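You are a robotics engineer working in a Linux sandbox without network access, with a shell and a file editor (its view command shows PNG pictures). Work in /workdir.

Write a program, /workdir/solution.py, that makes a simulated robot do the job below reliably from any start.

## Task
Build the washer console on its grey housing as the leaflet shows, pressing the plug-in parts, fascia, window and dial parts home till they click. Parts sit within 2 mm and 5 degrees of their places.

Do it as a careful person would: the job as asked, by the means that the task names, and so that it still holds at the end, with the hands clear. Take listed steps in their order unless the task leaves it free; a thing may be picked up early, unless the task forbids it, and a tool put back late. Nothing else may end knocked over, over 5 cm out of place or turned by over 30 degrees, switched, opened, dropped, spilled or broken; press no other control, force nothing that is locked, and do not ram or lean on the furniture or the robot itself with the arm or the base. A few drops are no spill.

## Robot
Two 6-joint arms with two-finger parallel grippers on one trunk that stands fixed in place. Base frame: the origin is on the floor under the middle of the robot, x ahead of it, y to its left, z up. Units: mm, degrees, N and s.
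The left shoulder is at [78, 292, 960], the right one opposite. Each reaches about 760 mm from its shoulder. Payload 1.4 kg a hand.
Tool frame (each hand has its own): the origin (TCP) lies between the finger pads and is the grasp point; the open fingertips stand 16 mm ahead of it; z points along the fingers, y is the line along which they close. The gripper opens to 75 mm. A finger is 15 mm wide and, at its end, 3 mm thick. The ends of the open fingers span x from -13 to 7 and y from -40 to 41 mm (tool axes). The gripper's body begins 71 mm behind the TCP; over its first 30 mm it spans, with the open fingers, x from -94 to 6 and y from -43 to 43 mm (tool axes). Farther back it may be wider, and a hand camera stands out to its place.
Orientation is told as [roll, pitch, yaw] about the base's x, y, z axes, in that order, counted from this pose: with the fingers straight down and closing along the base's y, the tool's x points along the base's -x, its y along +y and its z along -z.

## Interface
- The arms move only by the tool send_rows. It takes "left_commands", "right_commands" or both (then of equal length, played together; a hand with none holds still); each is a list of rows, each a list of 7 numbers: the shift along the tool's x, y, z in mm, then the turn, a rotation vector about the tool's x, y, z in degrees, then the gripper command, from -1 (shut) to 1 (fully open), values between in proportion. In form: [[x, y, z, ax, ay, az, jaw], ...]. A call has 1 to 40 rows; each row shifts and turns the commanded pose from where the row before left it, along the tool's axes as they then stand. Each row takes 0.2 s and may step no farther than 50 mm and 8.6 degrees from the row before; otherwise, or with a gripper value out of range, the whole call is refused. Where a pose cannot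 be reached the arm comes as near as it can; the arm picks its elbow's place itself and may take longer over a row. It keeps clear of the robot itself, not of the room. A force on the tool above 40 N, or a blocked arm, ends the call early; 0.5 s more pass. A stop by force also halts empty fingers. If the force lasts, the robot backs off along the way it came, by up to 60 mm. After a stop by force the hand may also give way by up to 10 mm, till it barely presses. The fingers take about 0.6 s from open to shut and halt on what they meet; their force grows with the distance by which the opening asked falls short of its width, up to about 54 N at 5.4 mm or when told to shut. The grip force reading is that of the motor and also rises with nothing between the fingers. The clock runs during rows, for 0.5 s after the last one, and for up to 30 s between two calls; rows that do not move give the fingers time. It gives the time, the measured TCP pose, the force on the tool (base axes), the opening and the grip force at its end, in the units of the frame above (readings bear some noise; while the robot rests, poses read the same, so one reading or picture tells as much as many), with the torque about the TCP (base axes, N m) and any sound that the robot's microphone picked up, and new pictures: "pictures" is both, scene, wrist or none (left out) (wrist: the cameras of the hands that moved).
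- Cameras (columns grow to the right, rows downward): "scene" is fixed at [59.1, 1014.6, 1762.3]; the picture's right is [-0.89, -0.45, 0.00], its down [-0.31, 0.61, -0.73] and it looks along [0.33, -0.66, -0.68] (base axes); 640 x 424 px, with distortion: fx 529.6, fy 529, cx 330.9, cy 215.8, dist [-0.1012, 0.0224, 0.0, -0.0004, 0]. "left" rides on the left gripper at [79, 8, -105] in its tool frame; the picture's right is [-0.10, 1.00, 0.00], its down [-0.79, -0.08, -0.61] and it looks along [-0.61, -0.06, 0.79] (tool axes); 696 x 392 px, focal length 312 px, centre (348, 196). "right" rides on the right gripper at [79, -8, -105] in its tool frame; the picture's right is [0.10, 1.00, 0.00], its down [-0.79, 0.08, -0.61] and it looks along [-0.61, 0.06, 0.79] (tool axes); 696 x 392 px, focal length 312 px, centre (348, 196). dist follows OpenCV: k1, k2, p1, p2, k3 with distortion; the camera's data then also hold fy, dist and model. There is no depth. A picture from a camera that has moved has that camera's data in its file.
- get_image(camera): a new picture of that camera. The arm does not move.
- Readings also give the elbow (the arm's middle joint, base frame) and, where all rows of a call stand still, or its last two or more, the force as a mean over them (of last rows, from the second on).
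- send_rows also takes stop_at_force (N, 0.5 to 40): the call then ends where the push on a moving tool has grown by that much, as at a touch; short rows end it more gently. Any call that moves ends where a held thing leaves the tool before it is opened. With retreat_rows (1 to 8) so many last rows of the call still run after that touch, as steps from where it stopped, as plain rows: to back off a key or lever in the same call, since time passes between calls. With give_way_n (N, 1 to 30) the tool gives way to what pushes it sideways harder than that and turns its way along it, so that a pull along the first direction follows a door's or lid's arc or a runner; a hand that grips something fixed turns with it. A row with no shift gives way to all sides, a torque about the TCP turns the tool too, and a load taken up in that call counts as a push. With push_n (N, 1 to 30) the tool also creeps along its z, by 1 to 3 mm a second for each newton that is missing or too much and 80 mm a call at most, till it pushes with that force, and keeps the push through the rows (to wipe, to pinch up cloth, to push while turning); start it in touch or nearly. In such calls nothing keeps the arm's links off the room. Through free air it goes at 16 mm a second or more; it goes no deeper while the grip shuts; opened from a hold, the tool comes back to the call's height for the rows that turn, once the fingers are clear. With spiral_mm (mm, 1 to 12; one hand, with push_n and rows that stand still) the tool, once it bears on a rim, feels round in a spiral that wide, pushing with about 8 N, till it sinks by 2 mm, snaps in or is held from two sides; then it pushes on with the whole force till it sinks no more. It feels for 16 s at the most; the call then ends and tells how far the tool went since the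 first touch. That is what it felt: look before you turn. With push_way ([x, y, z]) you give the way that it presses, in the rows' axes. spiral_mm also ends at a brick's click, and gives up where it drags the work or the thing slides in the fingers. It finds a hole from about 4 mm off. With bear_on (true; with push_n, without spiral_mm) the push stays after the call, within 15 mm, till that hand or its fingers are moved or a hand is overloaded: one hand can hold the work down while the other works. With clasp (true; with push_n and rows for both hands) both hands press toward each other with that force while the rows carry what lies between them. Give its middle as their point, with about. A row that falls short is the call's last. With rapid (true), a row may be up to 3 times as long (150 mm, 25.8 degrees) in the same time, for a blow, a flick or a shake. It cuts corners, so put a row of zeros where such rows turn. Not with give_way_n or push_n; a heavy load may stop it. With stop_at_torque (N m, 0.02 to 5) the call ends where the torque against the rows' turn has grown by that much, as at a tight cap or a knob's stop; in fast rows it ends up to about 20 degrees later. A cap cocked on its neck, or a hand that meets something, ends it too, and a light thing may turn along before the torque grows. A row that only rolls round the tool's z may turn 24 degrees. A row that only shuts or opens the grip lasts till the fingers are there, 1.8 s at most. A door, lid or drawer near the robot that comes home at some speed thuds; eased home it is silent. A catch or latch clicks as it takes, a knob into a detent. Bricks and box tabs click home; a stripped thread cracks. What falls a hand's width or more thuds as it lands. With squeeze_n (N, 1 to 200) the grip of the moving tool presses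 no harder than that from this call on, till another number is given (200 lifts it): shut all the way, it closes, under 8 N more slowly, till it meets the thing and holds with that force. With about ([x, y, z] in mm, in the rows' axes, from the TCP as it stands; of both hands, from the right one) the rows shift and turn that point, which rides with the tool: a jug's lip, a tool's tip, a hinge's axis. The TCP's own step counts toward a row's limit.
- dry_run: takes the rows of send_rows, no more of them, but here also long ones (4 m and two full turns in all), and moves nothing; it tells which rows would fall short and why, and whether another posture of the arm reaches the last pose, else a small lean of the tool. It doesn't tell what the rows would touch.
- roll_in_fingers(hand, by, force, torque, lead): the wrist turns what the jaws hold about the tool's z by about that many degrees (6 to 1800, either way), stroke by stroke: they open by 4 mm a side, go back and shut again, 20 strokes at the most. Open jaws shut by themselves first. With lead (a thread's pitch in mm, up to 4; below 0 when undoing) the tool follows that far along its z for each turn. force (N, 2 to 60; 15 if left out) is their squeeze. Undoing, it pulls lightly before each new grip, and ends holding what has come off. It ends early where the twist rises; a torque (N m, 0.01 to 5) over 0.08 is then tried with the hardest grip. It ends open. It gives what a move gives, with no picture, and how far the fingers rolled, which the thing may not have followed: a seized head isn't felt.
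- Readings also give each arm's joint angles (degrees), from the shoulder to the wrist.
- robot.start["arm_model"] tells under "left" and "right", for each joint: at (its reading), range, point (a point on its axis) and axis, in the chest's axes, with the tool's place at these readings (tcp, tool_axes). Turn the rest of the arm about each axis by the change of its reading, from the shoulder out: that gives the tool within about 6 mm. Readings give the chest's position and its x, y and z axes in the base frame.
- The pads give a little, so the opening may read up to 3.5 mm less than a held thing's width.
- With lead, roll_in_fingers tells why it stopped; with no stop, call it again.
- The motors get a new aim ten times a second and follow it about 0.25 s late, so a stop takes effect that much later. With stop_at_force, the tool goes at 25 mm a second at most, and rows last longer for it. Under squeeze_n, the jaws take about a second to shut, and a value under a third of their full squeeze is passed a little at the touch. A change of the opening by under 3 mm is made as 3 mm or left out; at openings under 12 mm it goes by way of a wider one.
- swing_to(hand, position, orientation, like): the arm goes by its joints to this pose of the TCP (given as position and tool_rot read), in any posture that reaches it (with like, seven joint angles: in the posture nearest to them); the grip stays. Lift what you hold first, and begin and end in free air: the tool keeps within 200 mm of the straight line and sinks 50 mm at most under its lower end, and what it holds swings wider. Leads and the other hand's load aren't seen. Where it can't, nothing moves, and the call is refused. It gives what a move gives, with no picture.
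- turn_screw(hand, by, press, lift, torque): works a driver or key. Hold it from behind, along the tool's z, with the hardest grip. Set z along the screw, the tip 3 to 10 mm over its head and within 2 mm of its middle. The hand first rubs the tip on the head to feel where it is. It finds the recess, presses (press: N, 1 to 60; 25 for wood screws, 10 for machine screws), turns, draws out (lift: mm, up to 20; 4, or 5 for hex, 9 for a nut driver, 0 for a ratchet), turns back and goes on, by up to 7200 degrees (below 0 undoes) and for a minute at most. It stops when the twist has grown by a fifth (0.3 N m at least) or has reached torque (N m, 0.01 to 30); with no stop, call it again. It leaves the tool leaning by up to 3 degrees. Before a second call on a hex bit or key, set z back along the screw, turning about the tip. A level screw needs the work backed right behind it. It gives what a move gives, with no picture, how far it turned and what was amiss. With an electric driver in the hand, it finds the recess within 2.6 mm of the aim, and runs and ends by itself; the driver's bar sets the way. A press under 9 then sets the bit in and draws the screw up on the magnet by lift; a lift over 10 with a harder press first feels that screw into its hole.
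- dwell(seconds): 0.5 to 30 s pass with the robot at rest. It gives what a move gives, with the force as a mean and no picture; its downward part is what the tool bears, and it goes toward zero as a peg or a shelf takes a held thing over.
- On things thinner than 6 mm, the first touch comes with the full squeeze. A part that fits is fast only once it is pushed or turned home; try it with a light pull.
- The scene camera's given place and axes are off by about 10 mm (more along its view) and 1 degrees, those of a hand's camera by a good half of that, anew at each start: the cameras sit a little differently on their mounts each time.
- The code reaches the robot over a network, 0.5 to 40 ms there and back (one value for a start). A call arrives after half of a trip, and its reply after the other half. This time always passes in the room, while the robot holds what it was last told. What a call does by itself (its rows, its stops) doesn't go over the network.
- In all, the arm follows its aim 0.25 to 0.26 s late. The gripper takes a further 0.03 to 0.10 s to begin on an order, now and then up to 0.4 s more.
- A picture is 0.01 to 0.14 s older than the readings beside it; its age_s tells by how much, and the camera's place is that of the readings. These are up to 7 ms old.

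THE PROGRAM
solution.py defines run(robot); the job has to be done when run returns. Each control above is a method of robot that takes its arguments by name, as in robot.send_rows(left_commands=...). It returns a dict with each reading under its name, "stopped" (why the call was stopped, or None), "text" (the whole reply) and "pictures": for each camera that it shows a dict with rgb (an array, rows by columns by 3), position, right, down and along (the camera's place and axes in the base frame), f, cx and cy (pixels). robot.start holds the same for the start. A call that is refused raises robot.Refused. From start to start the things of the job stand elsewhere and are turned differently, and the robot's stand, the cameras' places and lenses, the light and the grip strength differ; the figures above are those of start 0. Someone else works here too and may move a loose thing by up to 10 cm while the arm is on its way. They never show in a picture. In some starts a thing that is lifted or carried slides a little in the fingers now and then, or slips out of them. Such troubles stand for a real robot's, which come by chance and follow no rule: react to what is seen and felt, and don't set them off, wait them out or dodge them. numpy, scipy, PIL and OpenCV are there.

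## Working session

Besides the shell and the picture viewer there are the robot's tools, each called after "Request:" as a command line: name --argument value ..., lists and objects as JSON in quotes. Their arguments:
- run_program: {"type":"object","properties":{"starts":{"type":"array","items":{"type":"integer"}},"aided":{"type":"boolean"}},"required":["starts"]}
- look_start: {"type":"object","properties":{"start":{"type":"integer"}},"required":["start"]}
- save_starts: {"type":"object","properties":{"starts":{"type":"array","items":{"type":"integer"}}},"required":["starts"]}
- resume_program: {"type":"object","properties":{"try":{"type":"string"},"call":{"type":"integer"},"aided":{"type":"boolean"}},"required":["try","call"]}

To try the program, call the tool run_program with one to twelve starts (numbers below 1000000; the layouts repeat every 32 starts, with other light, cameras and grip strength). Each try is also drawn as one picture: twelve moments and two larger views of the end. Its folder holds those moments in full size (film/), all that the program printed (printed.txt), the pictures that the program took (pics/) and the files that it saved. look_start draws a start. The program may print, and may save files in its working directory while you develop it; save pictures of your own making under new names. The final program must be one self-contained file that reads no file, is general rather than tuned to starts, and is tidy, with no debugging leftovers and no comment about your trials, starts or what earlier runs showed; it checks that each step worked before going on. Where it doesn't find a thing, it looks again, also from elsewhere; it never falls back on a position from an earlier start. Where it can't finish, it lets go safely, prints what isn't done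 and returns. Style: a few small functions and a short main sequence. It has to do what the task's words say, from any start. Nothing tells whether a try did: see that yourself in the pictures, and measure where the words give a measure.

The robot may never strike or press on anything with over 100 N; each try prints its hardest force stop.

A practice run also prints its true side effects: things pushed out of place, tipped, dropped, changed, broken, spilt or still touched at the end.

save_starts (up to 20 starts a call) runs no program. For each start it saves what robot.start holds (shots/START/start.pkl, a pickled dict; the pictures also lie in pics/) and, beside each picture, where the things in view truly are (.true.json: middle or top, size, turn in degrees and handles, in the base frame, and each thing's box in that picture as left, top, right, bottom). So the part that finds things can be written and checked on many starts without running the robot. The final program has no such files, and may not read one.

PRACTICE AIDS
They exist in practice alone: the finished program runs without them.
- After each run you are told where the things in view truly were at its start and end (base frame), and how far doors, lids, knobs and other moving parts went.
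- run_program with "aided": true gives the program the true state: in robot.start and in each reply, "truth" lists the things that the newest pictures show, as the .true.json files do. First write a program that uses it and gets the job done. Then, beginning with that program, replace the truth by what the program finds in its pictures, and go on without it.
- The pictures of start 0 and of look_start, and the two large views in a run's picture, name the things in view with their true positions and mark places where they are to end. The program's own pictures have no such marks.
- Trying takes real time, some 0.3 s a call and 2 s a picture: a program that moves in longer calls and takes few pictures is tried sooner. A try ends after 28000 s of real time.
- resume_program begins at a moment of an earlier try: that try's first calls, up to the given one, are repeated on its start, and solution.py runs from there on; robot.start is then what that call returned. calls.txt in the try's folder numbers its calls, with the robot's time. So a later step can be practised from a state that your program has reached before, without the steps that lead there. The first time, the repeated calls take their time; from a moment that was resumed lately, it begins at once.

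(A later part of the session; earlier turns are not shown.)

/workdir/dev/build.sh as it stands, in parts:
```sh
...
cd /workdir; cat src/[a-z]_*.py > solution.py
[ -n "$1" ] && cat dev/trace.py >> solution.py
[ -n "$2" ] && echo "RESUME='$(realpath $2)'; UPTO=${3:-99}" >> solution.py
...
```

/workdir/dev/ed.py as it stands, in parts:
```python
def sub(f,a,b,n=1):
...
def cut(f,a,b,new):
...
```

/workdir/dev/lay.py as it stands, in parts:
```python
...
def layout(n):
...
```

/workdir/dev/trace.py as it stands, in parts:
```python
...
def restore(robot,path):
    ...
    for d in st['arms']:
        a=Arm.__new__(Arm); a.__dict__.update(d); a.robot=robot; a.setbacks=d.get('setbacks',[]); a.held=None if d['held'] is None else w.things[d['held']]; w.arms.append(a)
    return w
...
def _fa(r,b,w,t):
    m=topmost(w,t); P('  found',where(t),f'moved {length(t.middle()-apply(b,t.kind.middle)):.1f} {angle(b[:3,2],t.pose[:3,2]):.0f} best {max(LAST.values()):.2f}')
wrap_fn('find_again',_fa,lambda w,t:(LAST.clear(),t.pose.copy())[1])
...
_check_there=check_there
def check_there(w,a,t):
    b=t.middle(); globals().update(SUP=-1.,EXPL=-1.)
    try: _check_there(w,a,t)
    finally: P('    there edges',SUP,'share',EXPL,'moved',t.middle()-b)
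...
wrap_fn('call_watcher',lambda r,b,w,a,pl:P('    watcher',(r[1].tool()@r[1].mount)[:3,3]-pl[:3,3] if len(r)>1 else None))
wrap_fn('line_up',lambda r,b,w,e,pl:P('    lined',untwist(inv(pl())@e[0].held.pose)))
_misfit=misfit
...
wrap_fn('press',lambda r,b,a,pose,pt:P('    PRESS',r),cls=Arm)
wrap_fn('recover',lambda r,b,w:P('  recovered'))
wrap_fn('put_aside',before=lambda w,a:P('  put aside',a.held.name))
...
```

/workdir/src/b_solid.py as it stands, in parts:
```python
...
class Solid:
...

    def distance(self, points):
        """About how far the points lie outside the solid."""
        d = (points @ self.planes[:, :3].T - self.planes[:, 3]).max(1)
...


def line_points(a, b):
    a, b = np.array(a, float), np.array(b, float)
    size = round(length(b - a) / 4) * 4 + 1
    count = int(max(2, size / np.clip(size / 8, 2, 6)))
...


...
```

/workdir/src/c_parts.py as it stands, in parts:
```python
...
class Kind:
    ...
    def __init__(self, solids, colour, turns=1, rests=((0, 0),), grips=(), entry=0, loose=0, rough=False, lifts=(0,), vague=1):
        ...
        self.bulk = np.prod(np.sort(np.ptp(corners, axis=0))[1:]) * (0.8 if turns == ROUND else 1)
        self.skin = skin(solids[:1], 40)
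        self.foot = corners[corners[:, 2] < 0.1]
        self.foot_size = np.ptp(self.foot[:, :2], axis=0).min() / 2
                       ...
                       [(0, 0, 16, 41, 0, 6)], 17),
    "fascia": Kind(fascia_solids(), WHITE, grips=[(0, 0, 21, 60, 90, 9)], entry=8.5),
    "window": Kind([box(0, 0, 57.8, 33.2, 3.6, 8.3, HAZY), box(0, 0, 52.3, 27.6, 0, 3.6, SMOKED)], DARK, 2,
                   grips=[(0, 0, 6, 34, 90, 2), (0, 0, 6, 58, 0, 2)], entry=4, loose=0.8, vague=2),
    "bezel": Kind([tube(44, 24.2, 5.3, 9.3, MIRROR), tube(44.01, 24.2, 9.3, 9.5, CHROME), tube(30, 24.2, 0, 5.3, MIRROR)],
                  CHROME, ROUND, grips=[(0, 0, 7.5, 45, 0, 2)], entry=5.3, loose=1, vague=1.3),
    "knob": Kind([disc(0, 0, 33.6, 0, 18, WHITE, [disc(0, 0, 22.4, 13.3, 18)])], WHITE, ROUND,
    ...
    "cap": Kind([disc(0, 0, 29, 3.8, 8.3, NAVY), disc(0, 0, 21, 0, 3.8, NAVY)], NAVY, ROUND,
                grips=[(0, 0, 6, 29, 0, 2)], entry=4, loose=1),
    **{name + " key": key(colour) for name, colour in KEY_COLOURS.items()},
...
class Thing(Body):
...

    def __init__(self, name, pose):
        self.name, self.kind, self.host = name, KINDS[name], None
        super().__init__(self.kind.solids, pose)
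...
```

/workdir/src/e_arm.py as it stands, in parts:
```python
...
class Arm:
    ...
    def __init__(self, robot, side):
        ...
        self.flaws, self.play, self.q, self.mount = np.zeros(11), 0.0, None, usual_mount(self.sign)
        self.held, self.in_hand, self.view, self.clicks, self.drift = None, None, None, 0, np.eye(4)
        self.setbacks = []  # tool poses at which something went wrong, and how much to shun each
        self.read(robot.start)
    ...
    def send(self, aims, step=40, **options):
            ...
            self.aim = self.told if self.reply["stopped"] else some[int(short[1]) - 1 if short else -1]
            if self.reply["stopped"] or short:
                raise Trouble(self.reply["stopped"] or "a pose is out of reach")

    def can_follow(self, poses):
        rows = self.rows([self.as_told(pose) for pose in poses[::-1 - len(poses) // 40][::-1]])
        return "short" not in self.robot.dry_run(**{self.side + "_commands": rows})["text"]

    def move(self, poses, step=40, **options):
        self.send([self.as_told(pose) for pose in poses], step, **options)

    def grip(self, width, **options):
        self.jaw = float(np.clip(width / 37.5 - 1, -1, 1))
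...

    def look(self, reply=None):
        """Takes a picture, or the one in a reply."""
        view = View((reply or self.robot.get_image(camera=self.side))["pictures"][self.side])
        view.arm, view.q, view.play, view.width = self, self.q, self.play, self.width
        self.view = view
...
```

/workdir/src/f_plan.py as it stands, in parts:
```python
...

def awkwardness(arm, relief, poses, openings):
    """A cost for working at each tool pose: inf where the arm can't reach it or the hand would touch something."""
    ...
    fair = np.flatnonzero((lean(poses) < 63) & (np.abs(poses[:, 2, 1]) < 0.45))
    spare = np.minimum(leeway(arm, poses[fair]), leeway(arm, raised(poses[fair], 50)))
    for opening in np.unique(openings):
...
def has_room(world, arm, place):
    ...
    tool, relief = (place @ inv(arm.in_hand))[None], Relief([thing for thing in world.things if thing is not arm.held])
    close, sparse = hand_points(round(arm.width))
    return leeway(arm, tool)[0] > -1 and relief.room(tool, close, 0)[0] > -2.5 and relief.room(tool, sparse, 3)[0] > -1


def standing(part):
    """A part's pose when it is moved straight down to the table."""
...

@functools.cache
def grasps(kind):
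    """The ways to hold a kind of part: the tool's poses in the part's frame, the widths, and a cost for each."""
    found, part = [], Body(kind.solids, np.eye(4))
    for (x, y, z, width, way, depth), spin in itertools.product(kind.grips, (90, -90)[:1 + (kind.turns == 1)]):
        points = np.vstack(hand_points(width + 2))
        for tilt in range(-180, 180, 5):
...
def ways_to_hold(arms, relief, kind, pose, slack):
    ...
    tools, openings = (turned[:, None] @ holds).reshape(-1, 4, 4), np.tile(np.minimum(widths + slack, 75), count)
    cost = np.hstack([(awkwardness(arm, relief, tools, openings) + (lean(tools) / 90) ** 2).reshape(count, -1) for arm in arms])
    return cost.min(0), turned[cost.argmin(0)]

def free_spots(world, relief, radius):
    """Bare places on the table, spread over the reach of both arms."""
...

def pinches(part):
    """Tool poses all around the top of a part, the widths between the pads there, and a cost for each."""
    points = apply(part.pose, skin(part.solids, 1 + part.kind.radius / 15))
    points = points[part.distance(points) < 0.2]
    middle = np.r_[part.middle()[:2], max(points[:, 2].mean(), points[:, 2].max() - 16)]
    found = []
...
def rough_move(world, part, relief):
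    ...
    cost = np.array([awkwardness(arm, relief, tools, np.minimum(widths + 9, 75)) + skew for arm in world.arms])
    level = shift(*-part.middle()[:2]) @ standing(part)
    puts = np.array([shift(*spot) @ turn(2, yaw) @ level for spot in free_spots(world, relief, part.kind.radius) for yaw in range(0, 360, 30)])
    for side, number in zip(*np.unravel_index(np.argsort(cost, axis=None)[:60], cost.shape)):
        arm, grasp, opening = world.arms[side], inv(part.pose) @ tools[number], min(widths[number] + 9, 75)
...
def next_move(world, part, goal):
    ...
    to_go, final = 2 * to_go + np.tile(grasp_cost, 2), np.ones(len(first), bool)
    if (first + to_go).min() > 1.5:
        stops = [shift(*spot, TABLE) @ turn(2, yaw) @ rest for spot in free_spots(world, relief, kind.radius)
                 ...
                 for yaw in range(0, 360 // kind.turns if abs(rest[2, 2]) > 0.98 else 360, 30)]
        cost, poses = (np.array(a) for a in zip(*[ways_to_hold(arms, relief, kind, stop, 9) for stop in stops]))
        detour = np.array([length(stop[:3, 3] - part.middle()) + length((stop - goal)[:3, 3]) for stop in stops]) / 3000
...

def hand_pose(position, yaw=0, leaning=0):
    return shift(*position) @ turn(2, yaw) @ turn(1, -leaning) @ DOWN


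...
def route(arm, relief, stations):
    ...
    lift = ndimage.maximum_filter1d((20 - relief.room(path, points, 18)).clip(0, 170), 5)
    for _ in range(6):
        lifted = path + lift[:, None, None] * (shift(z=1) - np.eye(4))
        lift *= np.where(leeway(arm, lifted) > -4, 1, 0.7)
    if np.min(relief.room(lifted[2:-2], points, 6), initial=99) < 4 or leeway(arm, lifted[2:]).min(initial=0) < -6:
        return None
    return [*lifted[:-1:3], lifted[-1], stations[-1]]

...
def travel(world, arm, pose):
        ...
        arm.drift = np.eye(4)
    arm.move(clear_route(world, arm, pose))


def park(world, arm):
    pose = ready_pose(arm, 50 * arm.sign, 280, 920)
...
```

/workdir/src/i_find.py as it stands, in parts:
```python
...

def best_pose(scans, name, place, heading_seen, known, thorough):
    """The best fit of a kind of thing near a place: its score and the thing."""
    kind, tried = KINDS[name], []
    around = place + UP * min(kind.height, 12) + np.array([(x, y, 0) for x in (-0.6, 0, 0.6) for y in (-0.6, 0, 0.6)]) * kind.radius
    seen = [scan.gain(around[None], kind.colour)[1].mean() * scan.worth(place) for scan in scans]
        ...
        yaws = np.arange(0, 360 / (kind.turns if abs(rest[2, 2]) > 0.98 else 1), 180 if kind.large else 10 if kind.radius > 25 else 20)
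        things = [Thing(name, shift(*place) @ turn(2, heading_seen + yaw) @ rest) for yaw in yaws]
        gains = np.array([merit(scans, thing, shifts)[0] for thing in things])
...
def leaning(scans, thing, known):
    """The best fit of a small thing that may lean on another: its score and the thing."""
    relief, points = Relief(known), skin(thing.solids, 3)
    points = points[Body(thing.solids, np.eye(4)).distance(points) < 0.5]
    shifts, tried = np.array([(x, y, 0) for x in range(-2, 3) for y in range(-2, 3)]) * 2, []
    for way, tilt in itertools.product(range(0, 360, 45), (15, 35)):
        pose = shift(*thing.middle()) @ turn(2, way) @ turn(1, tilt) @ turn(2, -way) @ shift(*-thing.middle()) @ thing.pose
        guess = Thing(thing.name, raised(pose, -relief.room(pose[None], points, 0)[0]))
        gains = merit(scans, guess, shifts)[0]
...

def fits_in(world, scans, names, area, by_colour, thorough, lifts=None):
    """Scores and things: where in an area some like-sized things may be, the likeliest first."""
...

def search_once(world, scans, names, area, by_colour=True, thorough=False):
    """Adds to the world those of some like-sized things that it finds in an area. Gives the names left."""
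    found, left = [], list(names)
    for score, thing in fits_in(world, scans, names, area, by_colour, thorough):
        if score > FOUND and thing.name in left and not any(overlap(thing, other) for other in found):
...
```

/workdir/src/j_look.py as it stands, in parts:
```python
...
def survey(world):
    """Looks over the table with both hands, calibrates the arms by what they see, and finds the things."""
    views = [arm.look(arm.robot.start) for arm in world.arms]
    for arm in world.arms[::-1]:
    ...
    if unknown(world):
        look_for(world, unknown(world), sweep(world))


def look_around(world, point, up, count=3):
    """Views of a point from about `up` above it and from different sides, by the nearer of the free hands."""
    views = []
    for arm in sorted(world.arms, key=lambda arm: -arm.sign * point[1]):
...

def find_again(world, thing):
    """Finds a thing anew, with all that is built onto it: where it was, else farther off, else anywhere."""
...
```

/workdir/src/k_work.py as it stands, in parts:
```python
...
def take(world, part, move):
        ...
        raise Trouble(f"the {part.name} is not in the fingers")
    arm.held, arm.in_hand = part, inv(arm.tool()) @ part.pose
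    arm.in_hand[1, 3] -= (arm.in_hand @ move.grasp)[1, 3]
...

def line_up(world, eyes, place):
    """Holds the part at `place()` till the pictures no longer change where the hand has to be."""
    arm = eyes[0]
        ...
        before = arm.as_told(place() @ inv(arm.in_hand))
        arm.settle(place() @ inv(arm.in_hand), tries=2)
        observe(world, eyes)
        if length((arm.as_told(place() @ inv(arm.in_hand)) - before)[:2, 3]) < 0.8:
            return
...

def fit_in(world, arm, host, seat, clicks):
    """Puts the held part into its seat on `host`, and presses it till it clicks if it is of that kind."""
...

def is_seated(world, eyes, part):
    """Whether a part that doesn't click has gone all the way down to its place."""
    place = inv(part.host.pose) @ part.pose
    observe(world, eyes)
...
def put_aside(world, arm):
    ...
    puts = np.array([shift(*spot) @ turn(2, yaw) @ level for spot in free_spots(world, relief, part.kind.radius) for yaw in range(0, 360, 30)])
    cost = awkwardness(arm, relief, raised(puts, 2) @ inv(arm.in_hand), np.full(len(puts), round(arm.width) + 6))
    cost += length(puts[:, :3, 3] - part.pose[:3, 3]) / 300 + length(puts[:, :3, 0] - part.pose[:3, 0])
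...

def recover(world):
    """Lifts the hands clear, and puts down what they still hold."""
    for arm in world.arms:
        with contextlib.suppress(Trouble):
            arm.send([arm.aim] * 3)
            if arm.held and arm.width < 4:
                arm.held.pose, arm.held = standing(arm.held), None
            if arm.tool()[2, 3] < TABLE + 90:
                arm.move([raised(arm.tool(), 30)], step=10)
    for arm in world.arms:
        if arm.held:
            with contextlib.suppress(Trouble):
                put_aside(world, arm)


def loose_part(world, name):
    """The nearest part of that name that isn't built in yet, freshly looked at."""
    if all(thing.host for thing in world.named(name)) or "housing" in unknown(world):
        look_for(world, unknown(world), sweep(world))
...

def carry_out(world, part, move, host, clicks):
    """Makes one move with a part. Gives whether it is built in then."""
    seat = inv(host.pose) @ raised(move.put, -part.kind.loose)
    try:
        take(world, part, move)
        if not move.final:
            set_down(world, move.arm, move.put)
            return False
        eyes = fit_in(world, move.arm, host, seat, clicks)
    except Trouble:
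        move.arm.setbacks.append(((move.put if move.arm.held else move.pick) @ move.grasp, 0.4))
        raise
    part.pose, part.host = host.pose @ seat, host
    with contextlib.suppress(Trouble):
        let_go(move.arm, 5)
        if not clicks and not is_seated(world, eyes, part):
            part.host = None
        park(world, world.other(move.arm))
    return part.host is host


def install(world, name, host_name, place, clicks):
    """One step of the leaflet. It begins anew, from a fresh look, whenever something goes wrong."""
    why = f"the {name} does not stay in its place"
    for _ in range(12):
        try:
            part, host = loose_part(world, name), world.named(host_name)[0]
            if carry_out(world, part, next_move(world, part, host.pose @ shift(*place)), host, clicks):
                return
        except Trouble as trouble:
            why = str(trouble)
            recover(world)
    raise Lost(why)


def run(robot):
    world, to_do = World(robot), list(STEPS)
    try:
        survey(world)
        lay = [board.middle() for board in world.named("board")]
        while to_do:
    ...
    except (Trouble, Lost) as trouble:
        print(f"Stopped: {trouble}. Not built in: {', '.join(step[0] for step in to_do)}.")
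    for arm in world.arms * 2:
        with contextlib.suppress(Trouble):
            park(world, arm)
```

```bash
cd /workdir; cp -r src dev/src2; python3 - <<'E'
import sys; sys.path.insert(0,'dev')
from ed import *
# ---- solids
cut('b_solid','    def distance(self, points):\n        """About','\n\ndef line_points','''    def distance(self, points, faces=slice(None)):
        """About how far the points lie outside the solid."""
        d = (points @ self.planes[faces, :3].T - self.planes[faces, 3]).max(1, initial=-1e9)
        if self.disc:
            d = np.maximum(d, length(points[:, :2] - self.disc[:2]) - self.disc[2])
        for hole in self.holes:
            level = np.abs(points[:, 2] - hole.middle[2]) < np.ptp(hole.corners[:, 2]) / 2 + 1
            d = np.where(level, np.maximum(d, -hole.distance(points, hole.planes[:, 2] == 0)), d)
        return d

    def moved(self, by):
        return Solid(self.corners + by, np.c_[self.planes[:, :3], self.planes[:, 3] + self.planes[:, :3] @ by],
                     [(a + by, b + by) for a, b in self.lines], tuple(self.colour), [hole.moved(by) for hole in self.holes],
                     self.disc and (*(self.disc[:2] + by[:2]), self.disc[2]))
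''')
sub('c_parts','''        self.skin = skin(solids[:1], 40)
''','''        self.skin, points = skin(solids[:1], 40), skin(solids, 1 + self.radius / 15)
        self.surface = points[Body(solids, np.eye(4)).distance(points) < 0.3]
''')
sub('c_parts','grips=[(0, 0, 21, 60, 90, 9)], entry=8.5)','grips=[(0, 0, 21, 60, 90, 9), (84, 0, 30.6, 26, 0, 5)], entry=8.5)')
sub('c_parts','entry=4, loose=0.8, vague=2','entry=4, loose=2, vague=2')
sub('c_parts','entry=5.3, loose=1, vague=1.3','entry=5.3, loose=2, vague=1.3')
sub('c_parts','entry=4, loose=1)','entry=4, loose=2.5)')
sub('c_parts','''    def __init__(self, name, pose):
        self.name, self.kind, self.host = name, KINDS[name], None''','''    def __init__(self, name, pose, kind=None):
        self.name, self.kind, self.host = name, kind or KINDS[name], None''')
# ---- arm
sub('e_arm','''        self.held, self.in_hand, self.view, self.clicks, self.drift = None, None, None, 0, np.eye(4)
''','''        self.held, self.in_hand, self.gripped = None, None, 0  # the load, its pose in the tool's frame and its width
        self.view, self.clicks, self.drift = None, 0, np.eye(4)
''')
sub('e_arm','''            if self.reply["stopped"] or short:
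                raise Trouble(self.reply["stopped"] or "a pose is out of reach")
''','''            if self.reply["stopped"] or short:
                raise Trouble(self.reply["stopped"] or "a pose is out of reach")
            if self.has_lost_load():
                raise Trouble(f"the {self.held.name} has slipped out")

    def has_lost_load(self):
        return self.held and self.width < 0.7 * self.gripped - 1
''')
sub('e_arm','''    def grip(self, width''','''    def glide(self, poses):
        """Moves fast, but starts, turns and stops softly, so that the arm does not swing."""
        aims = [aim for a, b in itertools.pairwise([self.aim, *map(self.as_told, poses)]) for aim in between(a, b, 38, 7.6)]
        for some in np.array_split(np.array(aims), 1 + len(aims) // 36):
            angles = joints(self.sign, np.array([self.aim] * 2 + [*some] + [some[-1]] * 2))
            smooth = ndimage.convolve1d(angles, np.array([1, 2, 3, 2, 1]) / 9, axis=0, mode="nearest")
            self.send([links(self.sign, q)[-1] for q in smooth], step=45)

    def grip(self, width''')
cut('e_arm','    def look(self, reply=None):','        view.arm, view.q','''    def look(self, fresh=True):
        """Takes a picture once the arm is at rest, or the one that came with the last reading."""
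        if fresh:
            self.send([self.aim], pictures="wrist")
        view = View(self.reply["pictures"][self.side])
''')
sub('j_look','arm.look(arm.robot.start)','arm.look(fresh=False)')
# ---- plans
sub('f_plan','def awkwardness(arm, relief, poses, openings):','def awkwardness(arm, relief, poses, openings, lift=50):')
sub('f_plan','leeway(arm, raised(poses[fair], 50))','leeway(arm, raised(poses[fair], lift))')
sub('f_plan','''

@functools.cache
def grasps''','''

def resting(relief, part):
    """A part's pose when it is moved straight down onto what lies under it."""
    return raised(part.pose, -relief.room(part.pose[None], part.kind.surface, 0)[0])


def headroom(relief, kind, place):
    """How far above its place a part keeps well clear of all that stands near."""
    return max(kind.entry + 20, 16 + kind.radius / 12 - relief.room(place[None], kind.surface, 6)[0])


@functools.cache
def grasps''')
sub('f_plan','points = np.vstack(hand_points(width + 2))','points = np.vstack(hand_points(width + 4))')
sub('f_plan','''    cost = np.hstack([(awkwardness(arm, relief, tools, openings) + (lean(tools) / 90) ** 2).reshape(count, -1) for arm in arms])''',
'''    lift = max(50, headroom(relief, kind, pose))
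    cost = np.hstack([(awkwardness(arm, relief, tools, openings, lift) + (lean(tools) / 90) ** 2).reshape(count, -1) for arm in arms])''')
cut('f_plan','def free_spots','\n\ndef pinches','''def free_poses(world, relief, kind, levels):
    """Poses on bare table, spread over the reach of both arms, for a part that lies as in one of the poses `levels`."""
    room = ndimage.distance_transform_edt(((relief.top <= TABLE) & world.bare)[::4, ::4]) * 4
    poses = []
    for x, y, level in itertools.product((260, 380, 500), (-450, -300, -150, 0, 150, 300, 450), levels):
        near = np.array([(x + dx, y + dy) for dx in range(-60, 61, 12) for dy in range(-72, 73, 12)])
        for yaw in range(0, 360 // kind.turns if abs(level[2, 2]) > 0.98 else 360, 30):
            pose = turn(2, yaw) @ shift(*-apply(level, kind.middle)[:2]) @ level
            free = room[tuple(i // 4 for i in cell_of(near[:, None] + apply(pose, kind.surface[::7])[:, :2]))].min(1)
            if free.max() > 16:
                poses.append(shift(*near[np.argmax(np.minimum(free, 48) - 0.1 * length(near - (x, y)))]) @ pose)
    return np.reshape(poses, (-1, 4, 4))


def places_aside(world, relief, part):
    """Poses on bare table for a part, tilted as it is."""
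    poses = free_poses(world, relief, part.kind, [standing(part)])
    return np.vstack([poses @ turn(2, yaw) for yaw in np.linspace(0, 360, part.kind.turns if abs(part.pose[2, 2]) > 0.98 else 1, endpoint=False)])
''')
sub('f_plan','''    points = apply(part.pose, skin(part.solids, 1 + part.kind.radius / 15))
    points = points[part.distance(points) < 0.2]
''','''    points = apply(part.pose, part.kind.surface)
''')
cut('f_plan','    level = shift(*-part.middle()[:2]) @ standing(part)','    for side, number in zip','''    puts = places_aside(world, relief, part)
''')
cut('f_plan','    if (first + to_go).min() > 1.5:','        cost, poses = (np.array(a)','''    levels = [raised(rest, TABLE) for rest in kind.rests]
    if (first + to_go).min() > 1.5 and len(stops := free_poses(world, relief, kind, levels)):
''')
cut('f_plan','    close, sparse = hand_points(round(arm.width))\n    points = np.vstack([close[::5]','    for _ in range(6):','''    close, sparse = hand_points(round(arm.width))
    points = np.vstack([close[::5], sparse] + ([apply(arm.in_hand, skin(arm.held.solids, 15))] if arm.held else []))
    margin = 20 + (arm.held.kind.radius / 8 if arm.held else 0)
    lift = ndimage.maximum_filter1d((margin - relief.room(path, points, 18)).clip(0, 170), 5)
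''')
sub('f_plan','''    for _ in range(6):
        lifted = path + lift[:, None, None] * (shift(z=1) - np.eye(4))
        lift *= np.where(leeway(arm, lifted) > -4, 1, 0.7)''','''    for _ in range(14):
        lifted = path + lift[:, None, None] * (shift(z=1) - np.eye(4))
        lift *= np.where(leeway(arm, lifted) > -3, 1, 0.87)''')
sub('f_plan','''    return [*lifted[:-1:3], lifted[-1], stations[-1]]''','''    return [lifted[0]] * 2 * int(lift[0] > 0) + [*lifted[:-1:3]] + [lifted[-1]] * (1 + 2 * int(lift[-1] > 0)) + [stations[-1]]''')
sub('f_plan','    arm.move(clear_route(world, arm, pose))\n\n\ndef park','    arm.glide(clear_route(world, arm, pose))\n\n\ndef park')
sub('f_plan','        arm.move(clear_route(world, arm, pose))','        arm.glide(clear_route(world, arm, pose))')
sub('f_plan','''

def hand_pose(''','''

def way_to_poke(world, part, point):
    """The arm, its pose and the opening with which the fingertips press best on the top of a part."""
    relief, top = Relief([thing for thing in world.things if thing is not part]), apply(part.pose, (*point, part.kind.height))
    width = part.kind.grips[0][3] if part.kind.turns == ROUND else min(grip[3] for grip in part.kind.grips)
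    opening = round(min(0.68 * width, width - 10))
    tools = np.array([hand_pose(top, yaw, leaning) @ shift(-1 - 5 * np.sign(leaning), 0, -16)
                      for yaw in range(0, 360, 15) for leaning in range(-20, 50, 10)])
    cost = np.array([awkwardness(arm, relief, tools, np.full(len(tools), opening)) + (lean(tools) / 60) ** 2 for arm in world.arms])
    if not np.isfinite(cost.min()):
        raise Trouble(f"no way to press the {part.name}")
    side, number = np.unravel_index(cost.argmin(), cost.shape)
    return world.arms[side], tools[number], opening


def hand_pose(''')
# ---- finding
sub('i_find','def best_pose(scans, name, place, heading_seen, known, thorough):','def best_pose(scans, sought, place, heading_seen, known, thorough):')
sub('i_find','    kind, tried = KINDS[name], []\n','    kind, tried = sought.kind, []\n')
sub('i_find','things = [Thing(name, shift(*place) @ turn(2, heading_seen + yaw) @ rest) for yaw in yaws]','things = [Thing(sought.name, shift(*place) @ turn(2, heading_seen + yaw) @ rest, kind) for yaw in yaws]')
sub('i_find','''    relief, points = Relief(known), skin(thing.solids, 3)
    points = points[Body(thing.solids, np.eye(4)).distance(points) < 0.5]
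    shifts, tried = np.array(''','''    relief, tried = Relief(known), []
    shifts = np.array(''')
sub('i_find','for y in range(-2, 3)]) * 2, []','for y in range(-2, 3)]) * 2')
sub('i_find','Thing(thing.name, raised(pose, -relief.room(pose[None], points, 0)[0]))','Thing(thing.name, resting(relief, Thing(thing.name, pose)))')
cut('i_find','def fits_in','\n\ndef search_once','''def fits_in(world, scans, sought, area, by_colour, thorough):
    """Scores and things: where in an area some like-sized things may be, the likeliest first."""
    known, large = scans[0].known, sought[0].kind.large
    grid = np.dstack(np.meshgrid(*[np.arange(a, b, 2.0) for a, b in zip(*area)], indexing="ij"))
    under = Relief([thing for thing in known if not (large or thing.kind.rough)])
    floor = np.dstack([grid, ndimage.median_filter(under.top[cell_of(grid)], 5)])
    usable = world.table[cell_of(grid)] & (large or fused(scans, floor + 5 * UP)[0] > 0.2)
    counts = collections.Counter(thing.name for thing in sought)
    fits = [best_pose(scans, thing, floor[cell] + lift * UP, yaw, known, thorough)
            for thing in {thing.name: thing for thing in sought}.values() for lift in thing.kind.lifts
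            for cell, yaw in candidates(scans, thing.kind, floor + (lift + thing.kind.level) * UP, usable, counts[thing.name] + 3, by_colour)]
    return sorted(fits, key=lambda pair: -pair[0])
''')
sub('i_find','in fits_in(world, scans, names, area, by_colour, thorough):','in fits_in(world, scans, [Thing(name, np.eye(4)) for name in names], area, by_colour, thorough):')
cut('j_look','def find_again','\n\ndef check_there','''def as_one(group):
    """A single thing with the shape of a thing and all that is built onto it."""
    base = group[0]
    solids = [solid.moved(apply(inv(base.pose), each.pose[:3, 3])) for each in group for solid in each.solids]
    return Thing(base.name, base.pose, Kind(solids, base.kind.colour) if group[1:] else base.kind)


def find_again(world, thing):
    """Finds a thing anew, with all that is built onto it: where it was, else farther off, else anywhere."""
    group, views = world.group(thing), []
    known = [other for other in world.things if other not in group]
    for up, reach in ((140, 30), (240, 160), (None, 0)):
        same = as_one(group)
        views += look_around(world, same.middle(), up + same.kind.radius / 2) if up else sweep(world)
        scans = [Scan(view, known) for view in views]
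        area = same.middle()[:2] + np.array([[-1], [1]]) * (reach + same.kind.radius) if up else WHOLE
        fits = [(refined(scans, same, known) if scans else 0, same)]
        for by_colour in (True, False):
            if scans and max(score for score, _ in fits) < (FOUND + 0.1 if same.kind.large or not by_colour else 1):
                fits += fits_in(world, scans, [same], area, by_colour, True)
        score, found = max(fits, key=lambda pair: pair[0])
        if score > FOUND:
            move = found.pose @ inv(thing.pose)
            for each in group:
                each.pose = move @ each.pose
            return
    raise Lost(f"the {thing.name} can't be found")
''')
sub('j_look','''        look_for(world, unknown(world), sweep(world))


def look_around''','''        look_for(world, unknown(world), sweep(world))
    taken_soon = Relief([thing for thing in world.things if thing.kind.grips and thing.name != "board"]).top
    world.bare |= world.table & (widened(np.uint8(taken_soon > TABLE), 14) > 0)


def look_around''')
# ---- work
sub('k_work','    arm.held, arm.in_hand = part, inv(arm.tool()) @ part.pose','    arm.held, arm.in_hand, arm.gripped = part, inv(arm.tool()) @ part.pose, arm.width')
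cut('k_work','def fit_in','\n\ndef is_seated','''def check_housing(world, eyes, outlines):
    """Finds the housing anew, and gives up on the move, if the pictures don't show it where it was."""
    housing = world.named("housing")[0]
    if support(outlines, topmost(world, housing)) < 0.15:
        for arm in eyes[::-1]:
            park(world, arm)
        find_again(world, housing)
        raise Trouble("the housing has moved")


def is_in_mouth(part, place):
    beside, above = misfit(part, place)
    return beside < 2 and above < part.kind.entry + 1.5


def fit_in(world, arm, host, seat, clicks):
    """Puts the held part into its seat on `host`, and presses it till it clicks if it is of that kind."""
    part, kind, heard, eyes = arm.held, arm.held.kind, arm.clicks, [arm]
    high = headroom(Relief([thing for thing in world.things if thing is not part]), kind, host.pose @ seat)
    carry(world, arm, raised(host.pose @ seat, high))
    for number, aside in enumerate(ASIDE):
        if len(eyes) == 1:
            eyes = call_watcher(world, arm, host.pose @ seat)
        check_housing(world, eyes, check_load(world, eyes))
        if not has_room(world, arm, raised(host.pose @ seat, kind.loose)):
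            raise Trouble(f"the {part.name} has slid too far in the fingers")
        if not number and high > kind.entry + 25:
            line_up(world, eyes, lambda: raised(host.pose @ seat, high - 10), 2)
        line_up(world, eyes, lambda: raised(host.pose @ shift(*aside) @ seat, kind.entry + 3.5), 0.8)
        lower(arm, host.pose @ shift(*aside) @ seat, kind.entry + 3.5, kind.loose - 3)
        observe(world, eyes)
        if not clicks and misfit(part, host.pose @ seat)[1] < kind.loose + 2.5:
            return eyes
        if clicks and arm.clicks == heard and is_in_mouth(part, host.pose @ seat):
            park(world, world.other(arm))
            eyes = [arm]
            arm.press(host.pose @ seat @ inv(arm.in_hand), apply(host.pose @ seat, (*clicks, 0)))
            if kind.loose and arm.clicks == heard and (number or misfit(part, host.pose @ seat)[1] < kind.entry - 1.5):
                let_go(arm, 5)
                raise Trouble(f"the {part.name} lies in its seat but has not clicked")
        if clicks and arm.clicks > heard:
            return eyes
        arm.ease(raised(host.pose @ seat, kind.entry + 8) @ inv(arm.in_hand), 0.5)
    raise Trouble(f"the {part.name} does not go in")


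def poke(world, part, point):
    """Presses with the fingertips on a part that lies in the mouth of its seat. Gives whether it clicked."""
    arm, tool, opening = way_to_poke(world, part, point)
    hold = inv(part.pose) @ tool
    arm.grip(opening)
    travel(world, arm, raised(tool, 30))
    observe(world, [arm])
    arm.settle(raised(part.pose @ hold, 8))
    observe(world, [arm])
    arm.ease(raised(part.pose @ hold, -1), 0.5)
    clicked = arm.press(raised(part.pose @ hold, -2), apply(part.pose, (*point, part.kind.height)))
    arm.move([raised(arm.tool(), 30)], step=10)
    return clicked
''')
sub('k_work','''def line_up(world, eyes, place):
    """Holds the part at `place()` till the pictures no longer change where the hand has to be."""''','''def line_up(world, eyes, place, within):
    """Holds the part at `place()` till the pictures no longer change where the hand has to be."""''')
sub('k_work','arm.settle(place() @ inv(arm.in_hand), tries=2)','arm.settle(place() @ inv(arm.in_hand), within, tries=2)')
sub('k_work','- before)[:2, 3]) < 0.8:','- before)[:2, 3]) < within:')
cut('k_work','    level = shift(*-part.middle()[:2]) @ standing(part)','    cost = awkwardness(arm, relief, raised(puts','''    puts = places_aside(world, relief, part)
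''')
cut('k_work','def recover','\n\ndef loose_part','''def recover(world):
    """Lifts the hands clear, and puts down what they still hold."""
    for arm in world.arms:
        with contextlib.suppress(Trouble):
            arm.send([arm.aim] * 5)
        with contextlib.suppress(Trouble):
            if arm.has_lost_load():
                part, arm.held = arm.held, None
                part.pose = resting(Relief([thing for thing in world.things if thing is not part]), part)
                arm.grip(arm.gripped + 4)
            if arm.tool()[2, 3] < TABLE + 90:
                arm.move([raised(arm.tool(), 30)], step=10)
    for arm in world.arms:
        if arm.held:
            with contextlib.suppress(Trouble):
                put_aside(world, arm)
''')
cut('k_work','def carry_out','\n\ndef run','''def carry_out(world, part, move, host, clicks):
    """Makes one move with a part. Gives whether it is built in then."""
    arm, heard, seat = move.arm, move.arm.clicks, inv(host.pose) @ raised(move.put, -part.kind.loose)
    try:
        take(world, part, move)
        if not move.final:
            set_down(world, arm, move.put)
            return False
        eyes = fit_in(world, arm, host, seat, clicks)
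    except Trouble:
        if not (clicks and move.final and arm.clicks > heard):
            arm.setbacks.append(((move.put if arm.held else move.pick) @ move.grasp, 0.4))
            raise
    part.pose, part.host = host.pose @ seat, host
    with contextlib.suppress(Trouble):
        let_go(arm, 5)
        if not clicks and not is_seated(world, eyes, part):
            part.host = None
        park(world, world.other(arm))
    return part.host is host


def lies_at(part, place):
    """Whether a loose part lies in the mouth of its place, in any of the turns in which it looks the same."""
    return any(is_in_mouth(part, place @ turn(2, yaw)) for yaw in np.linspace(0, 360, part.kind.turns, endpoint=False))


def install(world, name, host_name, place, clicks):
    """One step of the leaflet. It begins anew, from a fresh look, whenever something goes wrong."""
    why, poked = f"the {name} does not stay in its place", False
    for _ in range(14):
        try:
            if any(arm.held for arm in world.arms):
                raise Trouble(why)
            part, host = loose_part(world, name), world.named(host_name)[0]
            if poked := clicks and not poked and lies_at(part, host.pose @ shift(*place)):
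                done = poke(world, part, clicks)
            else:
                done = carry_out(world, part, next_move(world, part, host.pose @ shift(*place)), host, clicks)
            if done:
                part.pose, part.host = host.pose @ shift(*place), host
                return
        except Trouble as trouble:
            why = str(trouble)
            recover(world)
    raise Lost(why)
''')
sub('k_work','''for step in to_do)}.")
''','''for step in to_do)}.")
        recover(world)
''')
s=open('dev/trace.py').read()
s=s.replace("lambda r,b,w,e,pl:P('    lined'","lambda r,b,w,e,pl,x:P('    lined'")
s=s.replace("    m=topmost(w,t); P(","    P(")
s=s.replace("wrap_fn('recover'","wrap_fn('poke',lambda r,b,w,p,pt:(P('  POKED',r),NOTES.append(f'poke {p.name} {r}')))\nwrap_fn('glide',lambda r,b,a,p:P('      glide',a.side[0],(a.told-a.aim)[:3,3],a.force) if length((a.told-a.aim)[:3,3])>12 or length(a.force)>7 else 0,cls=Arm)\nwrap_fn('recover'")
s=s.replace("a.setbacks=d.get('setbacks',[]);","a.gripped=d.get('gripped',0);")
open('dev/trace.py','w').write(s)
E
cat > /tmp/a.py <<'E'
exec(open('/workdir/dev/lay.py').read())
print([(w,lean(h@np.eye(4)).round()) for h,w in zip(*grasps(KINDS['fascia'])[:2]) if w==26][::2])
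for n in (0,4,5,7,17,21,25,10,29,8):
    w=layout(n); h=w.named('housing')[0]; f=w.named('fascia')[0]; out=[]
    T={'housing':h}; w.things=[t for t in w.things if t.name in('housing','fascia','dial tray','plug tray','bezel','knob','cap','window')]+[Thing('board rest',h.pose@shift(0,-95))]
    for name,host,pl,_ in STEPS:
        goal=T[host].pose@shift(*pl); k=KINDS[name]; c=ways_to_hold(w.arms,Relief([t for t in w.things if t.name!=name]),k,raised(goal,k.loose),4)[0]
        if c.min()>0.8: out.append(f'{name} {c.min():.1f}')
        if name=='fascia':
            for i in range(3):
                t0=time.time()
                try: m=next_move(w,f,goal)
                except Trouble as e: out.append(str(e)); break
                out.append(say(m)+f' {time.time()-t0:.0f}s'); f.pose=m.put
                if m.final: break
        T[name]=Thing(name,goal); w.things=[t for t in w.things if t.name!=name or t.host]+[T[name]]; T[name].host=h
    print(n,*out,sep=' | ')
E
OMP_NUM_THREADS=1 python3 /tmp/a.py | sed 's/np.float64//g'
```

```text
[(np.int64(26), (175.0)), (np.int64(26), (165.0)), (np.int64(26), (155.0)), (np.int64(26), (145.0)), (np.int64(26), (135.0)), (np.int64(26), (5.0)), (np.int64(26), (5.0)), (np.int64(26), (15.0)), (np.int64(26), (25.0)), (np.int64(26), (35.0)), (np.int64(26), (45.0)), (np.int64(26), (175.0)), (np.int64(26), (165.0)), (np.int64(26), (155.0)), (np.int64(26), (145.0)), (np.int64(26), (135.0)), (np.int64(26), (5.0)), (np.int64(26), (5.0)), (np.int64(26), (15.0)), (np.int64(26), (25.0)), (np.int64(26), (35.0)), (np.int64(26), (45.0))]
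0 | left w 26 via [560. 372.] tilt 0 leans 45 45 yaw 4 1s | left w 60 final leans 15 15 yaw -60 0s
4 | right w 26 via [ 500. -324.] tilt 0 leans 20 20 yaw 0 1s | right w 60 final leans 10 10 yaw -0 0s
5 | right w 26 via [ 464. -186.] tilt 0 leans 45 45 yaw 2 1s | left w 60 final leans 45 45 yaw -30 0s
7 | left w 26 via [524. 360.] tilt 0 leans 35 35 yaw 1 1s | left w 60 final leans 10 10 yaw -30 0s
17 | left w 26 via [440. 222.] tilt 0 leans 25 25 yaw 1 1s | left w 60 final leans 10 10 yaw 30 0s
21 | left w 26 via [320.  78.] tilt 0 leans 35 35 yaw -0 1s | left w 60 final leans 10 10 yaw -60 0s
25 | right w 26 via [ 560. -222.] tilt 0 leans 25 25 yaw -0 1s | right w 60 final leans 20 20 yaw 30 0s
10 | right w 60 final leans 40 40 yaw 88 0s
29 | right w 60 final leans 35 35 yaw 77 0s
8 | left w 60 final leans 0 0 yaw 84 0s
```

```bash
cd /workdir; ls; wc -l src/*; ls runs | tail -5; df -h . | tail -1; cat dev/build.sh
```

```text
__pycache__
dev
exp
geo.py
k1.py
k2.py
lst.py
mont.py
pics
rot.py
runs
shots
solution.py
src
start0
tri.py
v
zoom.py
    90 src/a_geom.py
   152 src/b_solid.py
   201 src/c_parts.py
   217 src/d_view.py
   226 src/e_arm.py
   308 src/f_plan.py
    93 src/g_see.py
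    85 src/h_calib.py
   211 src/i_find.py
   139 src/j_look.py
   265 src/k_work.py
  1987 total
036_start72
037_start64
037_start66
037_start70
037_start99
/dev/vda        252G  3.8G   78G   5% /
#!/bin/bash
# build.sh            final program;  build.sh t   with tracing;  build.sh t CHECKPOINT [steps]  resume
cd /workdir; cat src/[a-z]_*.py > solution.py
[ -n "$1" ] && cat dev/trace.py >> solution.py
[ -n "$2" ] && echo "RESUME='$(realpath $2)'; UPTO=${3:-99}" >> solution.py
python3 -c "import ast;ast.parse(open('solution.py').read())"; wc -l solution.py
```

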